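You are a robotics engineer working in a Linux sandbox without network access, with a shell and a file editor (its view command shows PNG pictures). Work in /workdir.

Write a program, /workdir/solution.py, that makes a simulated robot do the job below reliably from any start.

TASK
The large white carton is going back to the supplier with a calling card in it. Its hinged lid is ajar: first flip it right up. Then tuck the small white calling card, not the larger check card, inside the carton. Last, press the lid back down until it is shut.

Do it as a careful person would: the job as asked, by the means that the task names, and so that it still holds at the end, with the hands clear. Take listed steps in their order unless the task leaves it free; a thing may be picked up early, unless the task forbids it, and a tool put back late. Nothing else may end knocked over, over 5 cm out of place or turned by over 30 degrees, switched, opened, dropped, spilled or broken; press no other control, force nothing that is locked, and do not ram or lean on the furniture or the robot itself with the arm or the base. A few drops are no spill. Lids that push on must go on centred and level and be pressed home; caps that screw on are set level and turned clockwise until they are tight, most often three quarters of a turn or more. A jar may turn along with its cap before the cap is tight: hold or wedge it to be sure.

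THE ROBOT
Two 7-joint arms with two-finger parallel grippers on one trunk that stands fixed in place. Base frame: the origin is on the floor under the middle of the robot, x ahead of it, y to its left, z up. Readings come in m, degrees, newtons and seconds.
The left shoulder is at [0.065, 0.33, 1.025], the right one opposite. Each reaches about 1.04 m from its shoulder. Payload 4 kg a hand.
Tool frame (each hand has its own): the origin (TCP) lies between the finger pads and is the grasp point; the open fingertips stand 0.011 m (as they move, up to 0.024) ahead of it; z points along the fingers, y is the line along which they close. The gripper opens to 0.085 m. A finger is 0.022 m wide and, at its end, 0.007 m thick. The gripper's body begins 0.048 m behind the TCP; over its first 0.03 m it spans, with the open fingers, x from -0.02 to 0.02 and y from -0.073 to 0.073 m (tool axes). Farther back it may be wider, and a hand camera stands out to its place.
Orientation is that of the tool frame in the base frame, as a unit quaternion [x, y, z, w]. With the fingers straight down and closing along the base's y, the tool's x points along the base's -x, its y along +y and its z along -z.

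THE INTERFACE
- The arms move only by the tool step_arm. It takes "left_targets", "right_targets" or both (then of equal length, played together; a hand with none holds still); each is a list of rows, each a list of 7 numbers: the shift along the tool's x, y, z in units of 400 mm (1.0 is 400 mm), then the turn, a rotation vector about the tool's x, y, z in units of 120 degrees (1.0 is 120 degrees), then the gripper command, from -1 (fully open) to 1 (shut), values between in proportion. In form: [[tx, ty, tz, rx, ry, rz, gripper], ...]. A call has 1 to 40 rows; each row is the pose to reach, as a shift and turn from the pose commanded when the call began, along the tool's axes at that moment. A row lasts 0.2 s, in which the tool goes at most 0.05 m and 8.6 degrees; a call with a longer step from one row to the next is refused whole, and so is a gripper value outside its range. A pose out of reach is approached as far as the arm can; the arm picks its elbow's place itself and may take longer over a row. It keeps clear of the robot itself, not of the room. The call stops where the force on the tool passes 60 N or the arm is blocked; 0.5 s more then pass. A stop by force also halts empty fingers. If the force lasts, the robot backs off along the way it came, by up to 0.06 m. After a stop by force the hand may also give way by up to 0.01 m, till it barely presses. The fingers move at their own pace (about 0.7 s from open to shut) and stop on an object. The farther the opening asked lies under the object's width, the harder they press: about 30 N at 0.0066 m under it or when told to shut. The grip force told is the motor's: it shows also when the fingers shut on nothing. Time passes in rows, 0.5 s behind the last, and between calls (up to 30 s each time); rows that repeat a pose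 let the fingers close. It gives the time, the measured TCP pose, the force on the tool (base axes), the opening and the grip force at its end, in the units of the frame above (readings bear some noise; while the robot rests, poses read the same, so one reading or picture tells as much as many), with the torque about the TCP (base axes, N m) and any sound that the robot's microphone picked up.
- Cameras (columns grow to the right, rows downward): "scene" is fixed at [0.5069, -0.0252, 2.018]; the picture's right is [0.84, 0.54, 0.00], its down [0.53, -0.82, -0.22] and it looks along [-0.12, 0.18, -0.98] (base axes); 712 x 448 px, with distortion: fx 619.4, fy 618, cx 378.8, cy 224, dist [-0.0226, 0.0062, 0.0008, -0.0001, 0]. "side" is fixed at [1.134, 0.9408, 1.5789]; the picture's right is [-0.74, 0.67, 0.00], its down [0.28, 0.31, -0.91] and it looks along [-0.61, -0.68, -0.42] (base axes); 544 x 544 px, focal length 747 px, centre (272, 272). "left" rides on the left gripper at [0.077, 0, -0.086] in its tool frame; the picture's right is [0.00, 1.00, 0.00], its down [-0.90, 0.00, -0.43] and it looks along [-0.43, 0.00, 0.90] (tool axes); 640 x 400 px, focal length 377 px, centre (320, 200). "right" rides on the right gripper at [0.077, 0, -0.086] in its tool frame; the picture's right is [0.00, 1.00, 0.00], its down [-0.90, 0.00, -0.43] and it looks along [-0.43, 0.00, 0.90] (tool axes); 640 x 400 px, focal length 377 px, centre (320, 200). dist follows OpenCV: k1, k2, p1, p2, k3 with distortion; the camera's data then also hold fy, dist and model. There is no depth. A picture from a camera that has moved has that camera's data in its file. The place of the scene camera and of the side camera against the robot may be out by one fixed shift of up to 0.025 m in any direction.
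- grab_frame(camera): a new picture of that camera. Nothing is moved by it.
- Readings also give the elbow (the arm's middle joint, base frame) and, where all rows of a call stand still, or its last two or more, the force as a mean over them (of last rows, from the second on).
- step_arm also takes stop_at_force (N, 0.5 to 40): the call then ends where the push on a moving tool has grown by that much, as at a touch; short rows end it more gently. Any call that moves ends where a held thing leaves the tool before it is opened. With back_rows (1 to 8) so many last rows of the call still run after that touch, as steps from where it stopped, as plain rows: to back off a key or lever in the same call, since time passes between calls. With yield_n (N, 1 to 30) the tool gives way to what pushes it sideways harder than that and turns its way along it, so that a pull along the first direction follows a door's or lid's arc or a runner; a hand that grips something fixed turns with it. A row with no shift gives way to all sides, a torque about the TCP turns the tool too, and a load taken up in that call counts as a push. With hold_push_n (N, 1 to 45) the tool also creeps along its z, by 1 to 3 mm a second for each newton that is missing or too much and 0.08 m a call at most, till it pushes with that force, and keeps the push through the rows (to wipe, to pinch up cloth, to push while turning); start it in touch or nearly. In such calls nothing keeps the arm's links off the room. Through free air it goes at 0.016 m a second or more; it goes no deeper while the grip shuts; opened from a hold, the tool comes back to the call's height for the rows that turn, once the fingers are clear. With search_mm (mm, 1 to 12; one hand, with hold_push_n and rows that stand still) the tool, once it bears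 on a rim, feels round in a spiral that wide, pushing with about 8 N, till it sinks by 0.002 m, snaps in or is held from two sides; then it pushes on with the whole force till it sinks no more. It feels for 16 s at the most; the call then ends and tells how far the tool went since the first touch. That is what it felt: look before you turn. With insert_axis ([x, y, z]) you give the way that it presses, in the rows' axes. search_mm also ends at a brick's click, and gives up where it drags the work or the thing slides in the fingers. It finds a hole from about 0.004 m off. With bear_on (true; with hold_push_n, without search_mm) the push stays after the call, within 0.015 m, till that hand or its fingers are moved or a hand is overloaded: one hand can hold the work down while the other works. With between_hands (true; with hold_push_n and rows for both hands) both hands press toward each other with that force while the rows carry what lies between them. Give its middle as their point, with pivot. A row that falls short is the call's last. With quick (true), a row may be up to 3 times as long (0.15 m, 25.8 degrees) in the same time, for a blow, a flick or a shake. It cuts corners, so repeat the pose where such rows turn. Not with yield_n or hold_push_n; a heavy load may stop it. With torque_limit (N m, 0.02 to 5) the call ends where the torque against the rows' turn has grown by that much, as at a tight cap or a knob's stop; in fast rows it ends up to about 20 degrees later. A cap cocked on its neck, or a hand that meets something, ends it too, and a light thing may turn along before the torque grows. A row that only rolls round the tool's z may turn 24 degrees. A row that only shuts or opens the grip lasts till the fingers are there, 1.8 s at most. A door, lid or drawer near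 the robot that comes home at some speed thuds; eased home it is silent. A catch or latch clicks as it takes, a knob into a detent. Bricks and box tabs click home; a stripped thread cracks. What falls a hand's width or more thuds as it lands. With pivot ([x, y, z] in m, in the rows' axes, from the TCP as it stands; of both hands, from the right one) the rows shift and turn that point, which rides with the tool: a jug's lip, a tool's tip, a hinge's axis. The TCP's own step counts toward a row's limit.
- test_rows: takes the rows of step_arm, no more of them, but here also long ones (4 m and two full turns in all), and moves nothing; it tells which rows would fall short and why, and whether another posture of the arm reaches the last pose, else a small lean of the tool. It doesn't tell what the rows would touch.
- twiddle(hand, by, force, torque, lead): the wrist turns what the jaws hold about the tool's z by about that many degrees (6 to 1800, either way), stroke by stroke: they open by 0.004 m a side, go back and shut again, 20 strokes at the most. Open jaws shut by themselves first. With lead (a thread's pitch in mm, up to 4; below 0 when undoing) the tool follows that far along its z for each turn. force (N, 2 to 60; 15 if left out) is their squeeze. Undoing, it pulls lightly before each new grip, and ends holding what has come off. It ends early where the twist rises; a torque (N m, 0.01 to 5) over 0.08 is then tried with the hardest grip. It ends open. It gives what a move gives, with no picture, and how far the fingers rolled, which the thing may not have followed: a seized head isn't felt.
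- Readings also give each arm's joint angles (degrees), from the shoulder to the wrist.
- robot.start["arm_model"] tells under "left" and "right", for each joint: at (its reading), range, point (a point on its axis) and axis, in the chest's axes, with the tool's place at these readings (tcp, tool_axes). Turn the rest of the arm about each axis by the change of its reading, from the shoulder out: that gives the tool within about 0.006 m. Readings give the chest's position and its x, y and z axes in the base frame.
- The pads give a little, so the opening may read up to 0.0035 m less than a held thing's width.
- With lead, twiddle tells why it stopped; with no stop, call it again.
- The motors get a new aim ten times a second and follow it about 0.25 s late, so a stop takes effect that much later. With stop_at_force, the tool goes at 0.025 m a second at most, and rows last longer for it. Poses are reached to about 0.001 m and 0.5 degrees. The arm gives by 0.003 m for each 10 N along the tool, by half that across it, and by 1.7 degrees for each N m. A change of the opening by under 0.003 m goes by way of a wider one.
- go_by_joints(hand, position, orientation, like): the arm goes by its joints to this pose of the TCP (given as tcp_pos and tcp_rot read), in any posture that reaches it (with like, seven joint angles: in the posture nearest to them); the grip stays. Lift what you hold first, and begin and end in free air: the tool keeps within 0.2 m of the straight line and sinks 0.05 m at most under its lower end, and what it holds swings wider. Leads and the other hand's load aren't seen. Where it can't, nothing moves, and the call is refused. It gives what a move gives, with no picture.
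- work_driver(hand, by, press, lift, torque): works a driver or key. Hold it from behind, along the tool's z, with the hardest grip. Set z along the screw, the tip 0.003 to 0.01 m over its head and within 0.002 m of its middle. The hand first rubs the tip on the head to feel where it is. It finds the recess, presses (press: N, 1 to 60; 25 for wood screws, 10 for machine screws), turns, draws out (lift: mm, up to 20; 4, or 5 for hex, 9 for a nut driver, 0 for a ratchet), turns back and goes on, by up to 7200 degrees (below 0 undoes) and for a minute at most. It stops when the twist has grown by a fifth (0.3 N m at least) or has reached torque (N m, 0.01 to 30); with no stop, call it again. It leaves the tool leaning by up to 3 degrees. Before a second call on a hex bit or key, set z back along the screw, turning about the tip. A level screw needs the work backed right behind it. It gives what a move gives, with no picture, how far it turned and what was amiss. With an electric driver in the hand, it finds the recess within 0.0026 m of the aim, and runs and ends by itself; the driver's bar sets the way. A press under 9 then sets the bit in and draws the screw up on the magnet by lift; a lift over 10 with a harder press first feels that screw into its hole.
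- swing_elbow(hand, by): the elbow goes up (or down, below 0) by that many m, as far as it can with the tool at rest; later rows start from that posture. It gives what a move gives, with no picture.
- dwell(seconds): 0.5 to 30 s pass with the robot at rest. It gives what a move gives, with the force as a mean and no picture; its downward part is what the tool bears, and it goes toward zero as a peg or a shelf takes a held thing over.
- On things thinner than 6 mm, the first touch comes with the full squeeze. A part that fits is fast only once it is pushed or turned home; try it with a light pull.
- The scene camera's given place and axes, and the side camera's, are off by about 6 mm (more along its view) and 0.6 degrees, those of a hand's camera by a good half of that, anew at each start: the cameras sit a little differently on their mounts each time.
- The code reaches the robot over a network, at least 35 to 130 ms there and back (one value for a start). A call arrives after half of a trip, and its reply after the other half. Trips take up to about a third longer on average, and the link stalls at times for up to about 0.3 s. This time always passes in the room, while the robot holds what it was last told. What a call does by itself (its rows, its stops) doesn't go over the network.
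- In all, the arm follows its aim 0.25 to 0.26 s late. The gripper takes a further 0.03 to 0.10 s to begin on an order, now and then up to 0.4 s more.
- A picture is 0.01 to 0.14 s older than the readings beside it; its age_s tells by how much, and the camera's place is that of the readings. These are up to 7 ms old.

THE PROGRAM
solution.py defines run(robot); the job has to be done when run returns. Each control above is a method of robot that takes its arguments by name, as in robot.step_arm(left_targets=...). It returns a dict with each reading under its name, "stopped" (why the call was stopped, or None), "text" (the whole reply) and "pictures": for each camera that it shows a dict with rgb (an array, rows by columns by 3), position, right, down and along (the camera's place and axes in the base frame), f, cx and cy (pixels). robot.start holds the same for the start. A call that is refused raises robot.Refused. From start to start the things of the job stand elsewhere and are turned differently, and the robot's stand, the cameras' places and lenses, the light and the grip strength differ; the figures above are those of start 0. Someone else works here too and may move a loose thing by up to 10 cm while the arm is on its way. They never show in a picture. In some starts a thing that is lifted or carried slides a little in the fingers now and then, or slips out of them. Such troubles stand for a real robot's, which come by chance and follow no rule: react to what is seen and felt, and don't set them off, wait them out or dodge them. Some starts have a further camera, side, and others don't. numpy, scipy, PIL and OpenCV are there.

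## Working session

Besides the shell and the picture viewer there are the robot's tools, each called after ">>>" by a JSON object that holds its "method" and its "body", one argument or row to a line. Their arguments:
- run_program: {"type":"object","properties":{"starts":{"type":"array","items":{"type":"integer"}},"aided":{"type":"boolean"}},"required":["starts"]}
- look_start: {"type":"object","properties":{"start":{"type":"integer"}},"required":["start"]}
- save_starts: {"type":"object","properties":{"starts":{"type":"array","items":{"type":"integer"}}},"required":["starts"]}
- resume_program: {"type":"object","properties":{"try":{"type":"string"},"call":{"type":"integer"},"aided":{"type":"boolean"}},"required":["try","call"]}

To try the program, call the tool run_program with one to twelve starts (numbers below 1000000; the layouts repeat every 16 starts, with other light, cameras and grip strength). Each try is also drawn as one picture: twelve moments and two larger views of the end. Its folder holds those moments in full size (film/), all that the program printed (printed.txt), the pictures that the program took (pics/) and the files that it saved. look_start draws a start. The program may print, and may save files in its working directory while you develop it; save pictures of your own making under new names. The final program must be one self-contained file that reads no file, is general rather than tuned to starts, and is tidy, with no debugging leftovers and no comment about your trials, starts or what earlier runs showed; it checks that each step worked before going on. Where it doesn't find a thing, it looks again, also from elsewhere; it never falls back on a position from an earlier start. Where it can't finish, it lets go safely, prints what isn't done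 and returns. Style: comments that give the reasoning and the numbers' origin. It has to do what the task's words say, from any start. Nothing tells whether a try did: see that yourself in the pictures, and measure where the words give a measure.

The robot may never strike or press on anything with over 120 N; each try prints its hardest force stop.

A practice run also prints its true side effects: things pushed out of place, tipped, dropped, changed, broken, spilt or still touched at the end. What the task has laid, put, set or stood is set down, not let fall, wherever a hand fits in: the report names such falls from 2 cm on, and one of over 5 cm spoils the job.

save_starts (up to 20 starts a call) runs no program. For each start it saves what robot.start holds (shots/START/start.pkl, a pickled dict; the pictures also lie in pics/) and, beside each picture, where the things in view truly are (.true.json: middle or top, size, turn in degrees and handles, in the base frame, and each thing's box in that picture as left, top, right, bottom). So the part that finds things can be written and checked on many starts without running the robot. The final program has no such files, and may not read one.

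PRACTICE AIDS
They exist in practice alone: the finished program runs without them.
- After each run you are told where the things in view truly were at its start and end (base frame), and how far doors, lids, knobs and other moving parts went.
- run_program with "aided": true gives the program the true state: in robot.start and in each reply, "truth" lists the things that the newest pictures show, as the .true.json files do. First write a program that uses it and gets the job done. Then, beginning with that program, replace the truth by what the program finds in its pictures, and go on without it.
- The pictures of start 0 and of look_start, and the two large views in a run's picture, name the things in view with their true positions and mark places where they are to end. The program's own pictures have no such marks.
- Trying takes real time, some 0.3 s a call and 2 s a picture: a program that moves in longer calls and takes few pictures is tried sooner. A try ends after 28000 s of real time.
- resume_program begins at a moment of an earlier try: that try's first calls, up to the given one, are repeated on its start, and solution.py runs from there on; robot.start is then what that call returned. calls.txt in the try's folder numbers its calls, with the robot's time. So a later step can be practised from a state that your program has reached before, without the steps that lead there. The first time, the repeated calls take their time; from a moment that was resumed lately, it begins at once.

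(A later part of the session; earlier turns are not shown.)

```bash
cd /workdir; ls; ls dev; wc -l dev/*.py; cat runs/018_start3/log.txt
```

```text
ba.py
cal.py
dev
mk.sh
mont.py
mounts.pkl
mp.py
off.py
padmounts.pkl
padmounts2.pkl
pics
runs
shots
solution.py
start0
t.py
t2.py
t3.py
t4.py
tab.py
tr.py
v
vp.py
zoom.py
a_head.py
b_kin.py
c_body.py
d_things.py
e1.py
e2.py
e3.py
e4.py
e_vision.py
f_job.py
lib0.py
old_f_job.py
z_aided.py
z_survey.py
   146 dev/a_head.py
   169 dev/b_kin.py
   106 dev/c_body.py
   163 dev/d_things.py
    18 dev/e1.py
    22 dev/e2.py
    51 dev/e3.py
    22 dev/e4.py
   430 dev/e_vision.py
   667 dev/f_job.py
   117 dev/lib0.py
   384 dev/old_f_job.py
    70 dev/z_aided.py
    17 dev/z_survey.py
  2382 total
[14 v0] begin a place to look from left merit 18.9 cost 0 [110. -18.  91.  59.   9.  88. -16.] False 12s
[17 v1] begin a place to look from left merit 20.2 cost 0 [ 86.  24.  69.  56.  -4.  88. -23.] False 2s
[30 v2] begin a place to look from right merit 19.5 cost 0 [-14.   6.   0.  59. -22.  91.   5.] False 12s
[36 v3] begin a place to look from right merit 19.4 cost 0 [ 70.  17.  33.  56.  15.  89. -35.] False 5s
[36 v4] located carton ('err', array([-0.7,  2. , -0.1, -0.4]), 'lid', 18.7) edge [0.4496 0.001 ]
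[36 v4] card survey True [ 479.1 -128.7   20. ] depth 29.6 ('err', array([-0.9,  0.3,  1. ]))
[36 v4] == find the table and the carton True real 45s
[57 v4] begin the lid left merit 15.1 cost 3.8 [ 72. -15.   0. 121.  47.  65.   2.] [-1.    0.    0.79 -1.    1.  ] 19s
[59 v5] carton ('err', array([ 1.1,  0.3, -0.1,  0.1]), 'lid', 19.2) [   0.99 1312.  ]
[61 v6] carton ('err', array([ 1. , -0.4, -0.2,  0.4]), 'lid', 19.5) [   0.98 1396.  ]
[71 v7] carton ('err', array([-0. ,  0.3, -0.2, -0.5]), 'lid', 143.0) [  1. 968.]
[75 v7] begin a place to look from left merit 20.7 cost 0.0 [11.  6.  0. 83. -9. 76. 35.] False 5s
[75 v8] carton ('err', array([ 0.2,  0.7,  0.1, -1.4]), 'lid', 142.1) [   1. 1020.]
[75 v8] == flip the lid right up True real 94s
[88 v8] begin the card right merit 20.8 cost 0.0 [ 26.  24.   0.  81.   0.  74. -86.] [ 0.5  -0.12  0.93  0.49 -0.12  0.93 -0.   -0.35  0.   -0.    0.    5.24] 16s
[90 v9] card see_card True [ 479.8 -129.2   19.3] depth 30.3 ('err', array([-0.2, -0.2,  0.3]))
  feel True 6.9 of 16.0
[99 v10] card see_card True [ 489.1 -122.1    4.4] depth 39.6 ('err', array([ 0.1, -0.1,  0.4]))
[102 v10] begin the card right merit 21.4 cost 0.0 [  43.   28.   28.   79.  -13.   77. -134.] [ 0.46 -0.12  0.93 -0.   -0.08  0.   -0.    0.    4.19] 5s
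[102 v11] card see_card True [ 488.9 -122.3    4.4] depth 39.4 ('err', array([-0.1, -0.3,  0.4]))
  feel True 7.9 of 16.0
[112 v12] card see_card True [ 456.7 -120.2    0.6] depth 7.2 ('err', array([-1.3, -0.2, -0.4]))
[124 v12] begin the card's overhanging end left merit 9.7 cost 5.5 [ 83.  51. -10. 105.  93.  97. 114.] [-0.12  0.01  1.   -0.14  0.   -1.57  0.02] 17s
  feel True 9.0 of 20.0
[139 v15] carton ('err', array([ 0.3, -0.4, -0.5, -1.3]), 'lid', 142.2) [  0.98 484.  ]
[143 v16] carton ('err', array([ 0.9,  0.1, -0.1, -0.9]), 'lid', 142.6) [   0.99 1216.  ]
  feel True 44.7 of 52.5
[159 v16] begin a place to look from left merit 21.4 cost 0.0 [11.  6. -0. 83. -9. 76. 35.] False 3s
[159 v17] carton ('err', array([ 0.5,  0.5,  0.1, -1.5]), 'lid', 142.1) [   1. 1012.]
[159 v17] inside [np.int64(316), np.int64(226), np.int64(153)]
[159 v17] == tuck the card in True real 240s
[178 v17] begin the lid right merit 12.9 cost 3.0 [ 57.  46. -62.  73. -81. -94. -10.] [-1.    0.31  0.52 -1.    0.  ] 26s
[178 v18] carton ('err', array([-0.7, -0.1,  0.9, -0.9]), 'lid', 142.7) [  1. 612.]
[180 v19] carton ('err', array([-0.4, -1. ,  0.4,  0.2]), 'lid', 143.8) [  0.99 760.  ]
[191 v20] carton ('err', array([-0.2, -0.1, -0.1,  0.3]), 'lid', 20.6) [   0.99 1476.  ]
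[206 v20] begin the lid's top left merit 17.0 cost 3.8 [22. 11.  0. 73.  1. 81. 25.] [-0.08 -0.25  0.    5.5 ] 20s
[208 v21] carton ('err', array([ 1.3,  1.2, -0.4, -0.7]), 'lid', 19.6) [   0.94 1408.  ]
  feel True 4.8 of 16.0
[221 v21] begin a place to look from left merit 13.9 cost 6.1 [75.  4. -0. 99. 48. 86.  1.] False 5s
[221 v22] carton ('err', array([ 1.9,  1.2, -0.7, -0.1]), 'lid', -0.1) [   1. 1284.]
[221 v22] == press the lid shut True real 335s
[227 v22] == draw the left hand clear True real 346s
[227 v22] == draw the right hand clear True real 346s
```

```bash
cd /workdir; cat dev/a_head.py dev/b_kin.py
```

```text
"""Put the calling card into the white carton: lid up, card in, lid shut.

* The lid is turned by the shut fingertips, put under its edge from one short end of the
  carton and led round the hinge. The hinge holds the lid at any angle by friction.
* The card lies flat and is too thin for the fingertips to catch, so it is slid until it
  overhangs the table's front edge and is pinched there by a level hand.
* The card is stood on the carton's floor between two of the suction cups and let go.
* The lid is led back round the hinge and pressed home.

Loose things may be moved at any time, so each touch is aimed from a picture taken just
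before it, and each step is checked by a picture taken after it.
"""
import collections
import contextlib
import copy
import functools
import itertools
import math

import cv2
import numpy as np
from scipy.ndimage import binary_opening, maximum_filter
from scipy.optimize import least_squares
from scipy.sparse import csr_array
from scipy.sparse.csgraph import dijkstra
from scipy.spatial.distance import cdist
from scipy.spatial.transform import Rotation

HANDS = ("left", "right")
UP = np.array([0.0, 0.0, 1.0])

# The workplace and the things, as measured (m).
TABLE_Z = 0.930
CLEAR_STRIP = 0.18       # the table is bare this far in from its front edge
CLUTTER_HEIGHT = 0.07    # trays, rack and dummy cheeses behind the strip
TALL_FROM = 0.42         # lamp and instruments stand farther in than this
CARTON_L, CARTON_W, CARTON_H = 0.160, 0.0995, 0.1114
CARTON_FLOOR, BOARD = 0.004, 0.001
FLAP_L, FLAP_H, FLAP_INSET = 0.136, 0.010, 0.0013   # the tuck flap under the lid's front edge
HINGE_Y, HINGE_Z = 0.049, 0.1122   # in the carton's axes; the hinge runs along its x
LID_DEPTH = 0.099
AJAR, RIGHT_UP = math.radians(19), math.radians(144)   # the lid's stop is at 150 degrees
CUP_PITCH = 0.045        # three suction cups stand in a row along the carton's x
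CARD_L, CARD_W = 0.060, 0.040
STRIPE = (0.008, 0.016)   # the card's blue stripe, from its long middle line

# The hand, from the robot's description (m, tool axes).
TIP = 0.024              # shut fingertips ahead of the TCP
OPEN, OPEN_TIP = 0.085, 0.011
CAMERA_AT = np.array([0.077, 0.0, -0.086])
CAMERA_AXES = np.array([[0.0, 1.0, 0.0], [-0.902, 0.0, -0.431], [-0.431, 0.0, 0.902]]).T
# The straight edges of an open finger's pad, as the hand's own camera sees them.
PAD_EDGES = np.array([
    [[0.0098, 0.0427, 0.0098], [0.0098, 0.0495, 0.0098]], [[0.011, 0.0495, 0.007], [0.011, 0.0495, -0.0259]],
    [[0.011, 0.0442, 0.007], [0.011, 0.0442, -0.0259]], [[0.011, 0.0442, -0.0259], [0.011, 0.0495, -0.0259]],
    [[0.007, 0.0427, 0.0113], [-0.0066, 0.0427, 0.0113]], [[-0.0106, 0.0427, 0.007], [-0.0106, 0.0427, -0.024]]])
# Balls (x, y, z, radius) that cover the shut fingers with their links, and a card held by its end.
SHUT_HAND = np.array([[0, 0, 0.012, 0.013]] + [
    [0, side * y, z, 0.019] for side in (1, -1) for y, z in ((0.017, -0.015), (0.033, -0.04), (0.047, -0.065))])
HELD_CARD = np.array([[x, 0, z, 0.008] for x in (-0.016, 0, 0.016) for z in (0.02, 0.04, 0.06)])


class Hitch(Exception):
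    """An attempt did not work; the step may be tried again."""


# --------------------------------------------------------------------------- geometry

def unit(v):
    v = np.asarray(v, float)
    return v / np.linalg.norm(v)


def heading(angle):
    return np.array([math.cos(angle), math.sin(angle), 0.0])


def wrap(angle):
    return (angle + math.pi) % (2 * math.pi) - math.pi


def half_wrap(angle):
    """The least turn that has the same effect on a thing that is alike at both ends."""
    return wrap(2 * angle) / 2


def turn(rotvec):
    return Rotation.from_rotvec(rotvec).as_matrix()


def tool_axes(z, x):
    """Orientation with the fingers along z and the camera's side toward x."""
    z = unit(z)
    x = unit(x - z * (np.asarray(x) @ z))
    return np.column_stack([x, np.cross(z, x), z])


def view_pose(eye, target, top):
    """Tool pose that puts the camera at eye, aimed at target, the picture's top toward top."""
    right = unit(np.cross(target - eye, top))
    # The fingers fill the picture's lower third, so the target is put 7 degrees above its middle.
    along = turn(-math.radians(7) * right) @ unit(target - eye)
    axes = np.column_stack([right, np.cross(along, right), along]) @ CAMERA_AXES.T
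    axes = Rotation.from_matrix(axes).as_matrix()
    return eye - axes @ CAMERA_AT, axes


def by_tip(tip, axes, ahead=TIP):
    """The pose that puts the point so far ahead of the TCP at tip."""
    return tip - ahead * axes[:, 2], axes


def tip_rise(lean):
    """How much higher leaning fingertips must be, so that their lower corner comes to a place."""
    return 0.011 * np.linalg.norm(lean) * UP


def run_lengths(points):
    return np.cumsum([0] + [np.linalg.norm(b - a) for a, b in zip(points, points[1:])])


def shortened(points, length):
    """The beginning of a line through points, of this length at most."""
    lengths = run_lengths(points)
    if lengths[-1] <= length + 0.02:
        return points
    end = np.array([np.interp(length, lengths, axis) for axis in np.transpose(points)])
    return [p for p, run in zip(points, lengths) if run < length] + [end]


def riding(poses, balls):
    """Where balls that ride with the tool come to be along a path."""
    poses = poses[:1] + subdivide(poses, 0.015, 10)
    return np.vstack([np.column_stack([p + balls[:, :3] @ r.T, balls[:, 3]]) for p, r in poses])


def subdivide(poses, step, degrees):
    """The poses after the first, with more put between so that no step is longer than given."""
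    out = []
    for (p0, r0), (p1, r1) in zip(poses, poses[1:]):
        w = Rotation.from_matrix(r0.T @ r1).as_rotvec()
        n = max(1, math.ceil(np.linalg.norm(p1 - p0) / step),
                math.ceil(math.degrees(np.linalg.norm(w)) / degrees))
        out += [(p0 + (p1 - p0) * i / n, r0 @ turn(w * i / n)) for i in range(1, n + 1)]
    return out


# --------------------------------------------------------------------------- reach

def spin(axis, angle):
    """Rotation matrices about the base's y (axis 1) or z (axis 2) for an array of angles."""
    i, j = (2, 0) if axis == 1 else (0, 1)
    m = np.zeros(np.shape(angle) + (3, 3))
    m[..., axis, axis] = 1
    m[..., i, i] = m[..., j, j] = np.cos(angle)
    m[..., j, i] = np.sin(angle)
    m[..., i, j] = -np.sin(angle)
    return m


class Arm:
    """Tells in which posture, and how comfortably, an arm can follow a path of poses.

    The arm is a ball joint, a hinge and a ball joint (its offsets, 0.012 m at most, are
    left out), so every pose has closed-form postures for each swivel of the elbow.
    Comfort is the least of the joints' distances from their limits in degrees and the
    links' clearances in units of 2 mm.
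    """

    SWIVELS = np.radians(np.arange(-180, 180, 7.5))
    # Balls that cover the hand behind the fingers: x, y, z in tool axes, and the radius.
    HAND = np.array([[0, 0, -0.11, 0.042], [0.08, 0, -0.105, 0.03], [-0.04, 0, -0.115, 0.025],
                     [0, 0, -0.17, 0.046], [0.06, 0, -0.19, 0.04], [0, 0, -0.24, 0.046]])
    FINGERS = np.array([[0, y, z, r] for y in (-0.04, 0.04) for z, r in ((0, 0.025), (-0.06, 0.035))])
    # The mast between the shoulders and the camera head on it.
    MAST = np.array([[-0.07, 0, z, 0.04] for z in np.arange(0.76, 1.45, 0.04)]
                    + [[-0.06, y, 1.47, 0.06] for y in (-0.05, 0.05)])
    LINK_RADIUS = 0.052

    def __init__(self, start, hand):
        model = start["arm_model"][hand]
        chest, chest_axes = np.array(start["chest position"]), np.array(start["chest axes"]).T
        points = np.array(model["point"]) @ chest_axes.T + chest
        axes = np.array(model["axis"]) @ chest_axes.T
        tcp = chest_axes @ model["tcp"] + chest
        self.limits = np.array(model["range"])
        self.shoulder = np.array([*points[0, :2], points[1, 2]])
        self.lengths = [np.linalg.norm(b - a) for a, b in
                        ((self.shoulder, points[3]), (points[3], points[5]), (points[5], tcp))]
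        # With all readings at zero the arm points straight up, its axes along z and y in turn.
        # Turning the joints back one by one gives the links as they lie then.
        back, self.signs, self.links = np.eye(3), np.zeros(7), np.zeros((7, 3))
        for i, reading in enumerate(np.radians(model["at"])):
            self.signs[i] = np.sign((back @ axes[i])[2 - i % 2])
            back = back @ turn(-reading * unit(axes[i]))
            self.links[i] = back @ ((points[i + 1] if i < 6 else tcp) - points[i])
        self.foot = points[0]
        self.tool_at_zero = back @ chest_axes @ np.array(model["tool_axes"]).T
        self.column = np.array([[*self.foot[:2], z, 0.05] for z in np.arange(0.78, 1.05, 0.06)])

    def forward(self, joints, balls=HAND):
        """TCP, tool axes and the covering balls (upper arm first) for readings in degrees."""
        angles = np.radians(joints) * self.signs
        axes, points = np.eye(3), [self.foot]
        for i in range(7):
            axes = axes @ spin(2 - i % 2, angles[..., i])
            points.append(points[-1] + axes @ self.links[i])
        shoulder, elbow, wrist, tcp = points[1::2]
        axes = axes @ self.tool_at_zero
        centres = [shoulder + (elbow - shoulder) * k for k in (0.3, 0.55, 0.8, 1.0)]
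        centres += [elbow + (wrist - elbow) * k for k in (0.33, 0.67, 1.0)]
        centres = np.stack(centres + [tcp + axes @ ball[:3] for ball in balls], -2)
        radii = np.r_[[self.LINK_RADIUS] * 7, balls[:, 3]]
        radii = np.broadcast_to(radii[:, None], centres.shape[:-1] + (1,))
        return tcp, axes, np.concatenate([centres, radii], -1)

    def postures(self, poses):
        """Readings [pose, swivel, branch, joint] that reach the poses, and whether they do."""
        upper, fore, hand = self.lengths
        axes = np.array([r for _, r in poses])
        span = np.array([p for p, _ in poses]) - hand * axes[:, :, 2] - self.shoulder
        far = np.linalg.norm(span, axis=1, keepdims=True)
        line = span / far
        foot = (upper ** 2 - fore ** 2 + far ** 2) / (2 * far)
        height = np.sqrt(np.maximum(upper ** 2 - foot ** 2, 0))
        across = np.cross(line, UP)
        across /= np.linalg.norm(across, axis=1, keepdims=True) + 1e-9
        ring = (np.cos(self.SWIVELS)[:, None] * np.cross(across, line)[:, None]
                + np.sin(self.SWIVELS)[:, None] * across[:, None])
        elbow = (foot * line)[:, None] + height[:, None] * ring

        def aim(v, sign):
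            return (np.arctan2(sign * v[..., 1], sign * v[..., 0]),
                    sign * np.arctan2(np.hypot(v[..., 0], v[..., 1]), v[..., 2]))

        branches = []
        for shoulder_side in (1, -1):
            a1, a2 = aim(elbow, shoulder_side)
            frame = spin(2, a1) @ spin(1, a2)
            a3, a4 = aim(np.einsum("...ji,...j->...i", frame, span[:, None] - elbow), 1)
            frame = frame @ spin(2, a3) @ spin(1, a4)
            rest = np.swapaxes(frame, -1, -2) @ (axes @ self.tool_at_zero.T)[:, None]
            for wrist_side in (1, -1):
                a5, a6 = aim(rest[..., 2], wrist_side)
                a7 = np.arctan2(wrist_side * rest[..., 2, 1], -wrist_side * rest[..., 2, 0])
                branches.append(np.stack([a1, a2, a3, a4, a5, a6, a7], -1))
        return np.degrees(np.stack(branches, 2)) * self.signs, height[:, 0] > 0.06

    def margin(self, joints):
        margin = np.minimum(joints - self.limits[:, 0], self.limits[:, 1] - joints)
        # A nearly straight elbow loses reach fast; a bent one is no worse for being near its stop.
        margin[..., 3] = np.minimum(joints[..., 3] - 12, 1.5 * (self.limits[3, 1] - joints[..., 3]))
        return margin.min(-1)

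    def clearance(self, joints, room, hand=HAND):
        balls = self.forward(joints, hand)[2]

        def gap(mine, others):
            d = cdist(mine[..., :3].reshape(-1, 3), others[:, :3]) - others[:, 3]
            return (d.min(1).reshape(mine.shape[:-1]) - mine[..., 3]).min(-1)

        clear = np.minimum(gap(balls, np.vstack([self.MAST, room.balls])),
                           gap(balls[..., 6:, :], self.column))
        inward, over = balls[..., 0] - room.edge, balls[..., 2] - TABLE_Z
        for front, height in ((0, 0), (CLEAR_STRIP, CLUTTER_HEIGHT), (TALL_FROM, 0.3)):
            d = np.hypot(np.maximum(front - inward, 0), np.maximum(over - height, 0))
            clear = np.minimum(clear, (d - balls[..., 3]).min(-1))
        # Beside the table, the elbow stays above its level and the rest above the drawers' handles.
        return np.minimum(clear, np.minimum(over[..., 3] - 0.08, over.min(-1) + 0.06))

    def follow(self, poses, room):
        """Postures at the first pose, and the least comfort along the path from each."""
        poses = poses[:1] + subdivide(poses, 0.05, 15)
        joints, reached = self.postures(poses)
        comfort = np.where(reached[:, None, None], self.margin(joints), -99)
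        within = comfort > 0
        if within.any():
            comfort[within] = np.minimum(comfort[within],
                                         self.clearance(joints[within], room) / 0.002)
        best = comfort[-1]
        for i in range(len(poses) - 2, -1, -1):
            onward = np.full(best.shape, -99.0)
            for drift in (-1, 0, 1):
                jump = np.abs(np.roll(joints[i + 1], drift, 0) - joints[i]).max(-1)
                # The robot swivels the elbow only when it has to, so staying put is preferred.
                onward = np.maximum(onward, np.where(
                    jump < 35, np.roll(best, drift, 0) - 1.5 * abs(drift), -99))
            best = np.minimum(comfort[i], onward)
        return joints[0].reshape(-1, 7), best.ravel()

    def route(self, first, last, room):
        """Postures that lead through free air from first to last, or None."""
        hand = np.vstack([self.HAND, self.FINGERS])
        wanted = min(0.04, self.clearance(np.array([first, last]), room, hand).min() - 0.004)

        def free(*stops):
            line = np.vstack([np.linspace(a, b, 2 + int(np.abs(b - a).max() / 5))
                              for a, b in zip(stops, stops[1:])])
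            return self.clearance(line, room, hand).min() >= wanted

        if free(first, last):
            return [last]
        spread = np.random.default_rng(0).normal(size=(600, 7)) * np.linspace(8, 60, 600)[:, None]
        for via in (first + last) / 2 + spread:
            if self.margin(via) > 8 and free(first, via, last):
                return [via, last]
        return None


class Room:
    """What an arm has to keep off: the table from its edge on, and some balls."""

    def __init__(self, edge, balls):
        self.edge, self.balls = edge, np.vstack(balls)
```

```bash
cd /workdir; cat dev/c_body.py dev/d_things.py
```

```text
# --------------------------------------------------------------------------- motion

class Body:
    """The robot's controls, with poses (position, tool axes) given in the base frame."""

    def __init__(self, robot):
        self.robot, self.reading = robot, robot.start
        self.arms = {hand: Arm(robot.start, hand) for hand in HANDS}
        self.opening = dict.fromkeys(HANDS, OPEN)
        self.holding = None   # the hand that has the card

    def call(self, control, **arguments):
        try:
            reply = getattr(self.robot, control)(**arguments)
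        except self.robot.Refused as refusal:
            raise Hitch(f"{control} was refused: {refusal}") from None
        if "left_tcp_pos" in reply:
            self.reading = reply
        if "left the tool" in (reply.get("stopped") or ""):
            self.holding = None
            raise Hitch("the card has slipped from the fingers")
        return reply

    def pose(self, hand):
        return (np.array(self.reading[hand + "_tcp_pos"]),
                Rotation.from_quat(self.reading[hand + "_tcp_rot"]).as_matrix())

    def joints(self, hand):
        return np.array(self.reading[hand + "_joint angles"])

    def rows(self, hand, poses):
        here, axes = self.pose(hand)
        grip = 1 - 2 * self.opening[hand] / OPEN
        return {hand + "_targets": [
            [*(axes.T @ (p - here) / 0.4).tolist(),
             *(Rotation.from_matrix(axes.T @ r).as_rotvec(degrees=True) / 120).tolist(), grip]
            for p, r in poses]}

    def reaches(self, hand, poses):
        """The robot's own word on whether it can follow these poses from where it is."""
        poses = poses[::-math.ceil(len(poses) / 40)][::-1]
        return "fall short" not in self.call("test_rows", **self.rows(hand, poses))["text"]

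    def move(self, hand, poses, step=0.03, degrees=7, **options):
        """Go through the poses in straight lines. True if a touch that was asked for ended it."""
        poses = subdivide([self.pose(hand)] + list(poses), step, degrees)
        size = math.ceil(len(poses) / math.ceil(len(poses) / 40))
        for i in range(0, len(poses), size):
            reply = self.call("step_arm", **self.rows(hand, poses[i:i + size]), **options)
            if "stop_at_force" in options and "as much as was asked" in (reply["stopped"] or ""):
                return True
            if reply["stopped"]:
                raise Hitch(reply["stopped"])
            if "out of reach" in reply["text"]:
                raise Hitch(f"the {hand} hand fell short of its pose")
        return False

    def shift(self, hand, by, **options):
        here, axes = self.pose(hand)
        return self.move(hand, [(here + by, axes)], **options)

    def feel(self, hand, by, force):
        """Creep along by (10 mm a second) until something is touched."""
        return self.shift(hand, by, step=0.002, stop_at_force=force)

    def stand(self, hand, rows, **options):
        return self.call("step_arm", **self.rows(hand, [self.pose(hand)] * rows), **options)

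    def grip(self, hand, opening):
        if opening != self.opening[hand]:
            self.opening[hand] = opening
            self.stand(hand, 3)

    @contextlib.contextmanager
    def way_out(self, hand, *shifts):
        """Should the work inside meet a hitch, the hand first draws out by these shifts."""
        try:
            yield
        except Hitch:
            with contextlib.suppress(Hitch):
                for by in shifts:
                    self.shift(hand, by, step=0.012)
            raise

    def travel(self, hand, pose, joints, room):
        """Go by the joints to a pose in the given posture, round whatever is in the room."""
        arm, here = self.arms[hand], self.joints(hand)
        stops = arm.route(here, joints, room)
        if stops is None:
            raise Hitch(f"no free way for the {hand} arm")
        # Short legs leave the robot no room to choose a way of its own.
        legs = []
        for a, b in zip([here] + stops, stops):
            legs += list(np.linspace(a, b, 2 + int(np.abs(b - a).max() / 70))[1:])
        for i, leg in enumerate(legs):
            position, axes = pose if i == len(legs) - 1 else arm.forward(leg)[:2]
            reply = self.call("go_by_joints", hand=hand, position=position.tolist(),
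                              orientation=Rotation.from_matrix(axes).as_quat().tolist(),
                              like=leg.tolist())
            if reply["stopped"]:
                raise Hitch(reply["stopped"])

    def picture(self, camera):
        return self.call("grab_frame", camera=camera)["pictures"][camera]


# --------------------------------------------------------------------------- the things

def outline(corners):
    """The sides of a closed polygon, as pairs of points."""
    return list(zip(corners, np.roll(corners, -1, 0)))


def box_corners(x, y, z):
    return np.array([[-x, -y, z], [x, -y, z], [x, y, z], [-x, y, z]])


class Shape:
    """A thing known by its straight edges, placed by a few numbers that pictures can fit."""

    values = None

    def moved(self, values):
        return type(self)(*values)

    def edges(self):
        """Array [edge, end, xyz] in the base frame."""
        raise NotImplementedError

    def plain(self):
        """Some points on a face that is blank and white, and that face's normal."""
        return np.zeros((0, 3)), UP

    def hidden(self, eye, points):
        return np.zeros(len(points), bool)


class Carton(Shape):
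    """The carton on the table: its x runs along the hinge, its y from the front to the hinge."""

    LID_EDGES = [12, 13, 15]   # among the edges, the lid's front and sides

    def __init__(self, x, y, yaw, lid):
        self.values = np.array([x, y, yaw, lid])
        self.foot, self.yaw, self.lid = np.array([x, y, TABLE_Z]), yaw, lid
        self.ex, self.ey = heading(yaw), heading(yaw + math.pi / 2)
        self.axes = np.array([self.ex, self.ey, UP])
        # The lid's own axes, from the hinge: along it, toward the lid's back, and out of its top.
        self.hinge = self.at(0, HINGE_Y, HINGE_Z)
        self.lid_axes = self.axes @ turn(lid * self.ex)

    def at(self, x, y, z):
        return self.foot + x * self.ex + y * self.ey + z * UP

    def round_hinge(self, x, radius, angle):
        return self.at(x, HINGE_Y - radius * math.cos(angle), HINGE_Z + radius * math.sin(angle))

    def edges(self):
        x, y = CARTON_L / 2, CARTON_W / 2
        foot, rim = box_corners(x, y, 0), box_corners(x, y, CARTON_H)
        body = outline(foot) + outline(rim) + list(zip(foot, rim))
        lid = outline(box_corners(x, y, 0))
        lid.append([[side * FLAP_L / 2, FLAP_INSET - y, -FLAP_H] for side in (1, -1)])
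        return np.vstack([self.foot + np.array(body) @ self.axes,
                          self.hinge + (np.array(lid) - [0, HINGE_Y, 0]) @ self.lid_axes])

    def plain(self):
        points = itertools.product((-0.06, -0.02, 0.02, 0.06), (-0.075, -0.05, -0.025), [0])
        return self.hinge + np.array(list(points)) @ self.lid_axes, self.lid_axes[2]

    def hidden(self, eye, points):
        """Which points lie behind a wall, the floor, the lid or the flap."""
        x, y, z = (CARTON_L - BOARD) / 2, (CARTON_W - BOARD) / 2, CARTON_H / 2
        body, lid = (self.foot, self.axes), (self.hinge - HINGE_Y * self.lid_axes[1], self.lid_axes)
        plates = [(body, [side * x, 0, z], [0, y, z]) for side in (1, -1)]
        plates += [(body, [0, side * y, z], [x, 0, z]) for side in (1, -1)]
        plates += [(lid, [0, 0, 0], [x, y, 0]),
                   (lid, [0, FLAP_INSET - y, -FLAP_H / 2], [FLAP_L / 2, 0, FLAP_H / 2 - 0.0005])]
        hidden = np.zeros(len(points), bool)
        for (origin, axes), middle, half in plates:
            a, b = axes @ (eye - origin) - middle, (points - origin) @ axes.T - middle
            thin = half.index(0)
            through = a[thin] * b[:, thin] < -1e-9
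            share = a[thin] / np.where(through, a[thin] - b[:, thin], 1)
            hidden |= through & (np.abs(a + share[:, None] * (b - a)) <= np.add(half, 1e-6)).all(1)
        return hidden

    def walls(self):
        """Small balls over the walls, for the planner."""
        xs, ys = np.linspace(-1, 1, 7) * CARTON_L / 2, np.linspace(-1, 1, 5) * CARTON_W / 2
        ring = [(x, y) for x in xs for y in ys[[0, -1]]] + [(x, y) for x in xs[[0, -1]] for y in ys[1:-1]]
        return np.array([[*self.at(x, y, z), 0.004] for x, y in ring for z in (0.015, 0.045, 0.08, CARTON_H)])

    def balls(self):
        """The same over the walls and the lid."""
        lid = itertools.product(np.linspace(-1, 1, 7) * CARTON_L / 2, (0.035, 0.07, LID_DEPTH))
        return np.vstack([self.walls, [[*self.round_hinge(x, r, self.lid), 0.004] for x, r in lid]])

    def gap(self, balls):
        """The least room between the carton and some balls."""
        return (cdist(balls[:, :3], self.balls[:, :3]) - self.balls[:, 3] - balls[:, 3:]).min()

    def beside(self, points):
        """How far points are from the walls, seen from above."""
        local = np.abs((points - self.foot) @ self.axes[:2].T)
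        return np.linalg.norm(np.maximum(local - [CARTON_L / 2, CARTON_W / 2], 0), axis=1)

    def distance(self, other):
        """How far the corners lie from those of another estimate, at most."""
        return (np.linalg.norm(self.foot - other.foot)
                + abs(wrap(self.yaw - other.yaw)) * math.hypot(CARTON_L, CARTON_W) / 2)


class Card(Shape):
    """The card lying flat; yaw is the way of its long sides, with the stripe to the left."""

    def __init__(self, x, y, yaw, face_up=True):
        self.values, self.face_up = np.array([x, y, yaw]), face_up
        self.centre, self.yaw = np.array([x, y, TABLE_Z]), yaw
        self.axes = np.array([heading(yaw), heading(yaw + math.pi / 2), UP])

    def moved(self, values):
        return Card(*values, self.face_up)

    def edges(self):
        edges = outline(box_corners(CARD_L / 2, CARD_W / 2, 0))
        if self.face_up:
            edges += [[[-CARD_L / 2, y, 0], [CARD_L / 2, y, 0]] for y in STRIPE]
        return self.centre + np.array(edges) @ self.axes

    def plain(self):
        return self.centre + box_corners(CARD_L / 4, CARD_W / 5, 0)[:0 if self.face_up else 4] @ self.axes, UP


class Edge(Shape):
    """The table's front edge, the line x = x0 + slope * y."""

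    def __init__(self, x0, slope):
        self.values, self.x0, self.slope = np.array([x0, slope]), x0, slope
        self.yaw = -math.atan(slope)
        self.inward = heading(self.yaw)

    def at(self, y):
        return np.array([self.x0 + self.slope * y, y, TABLE_Z])

    def depth(self, point):
        return (point - self.at(0)) @ self.inward

    def edges(self):
        stops = [self.at(y) for y in np.linspace(-0.7, 0.7, 15)]
        return np.array(list(zip(stops, stops[1:])))


class Mount(Shape):
    """How far a hand camera is shifted and turned (tool axes) from its given place.

    Its edges are the finger pads', in tool axes, where they seem to be from the given place.
    """

    def __init__(self, x=0.0, y=0.0, z=0.0, rx=0.0, ry=0.0, rz=0.0):
        self.values = np.array([x, y, z, rx, ry, rz])

    def edges(self):
        pads = np.vstack([PAD_EDGES, PAD_EDGES * [1, -1, 1]])
        return CAMERA_AT + (pads - CAMERA_AT - self.values[:3]) @ turn(self.values[3:])
```

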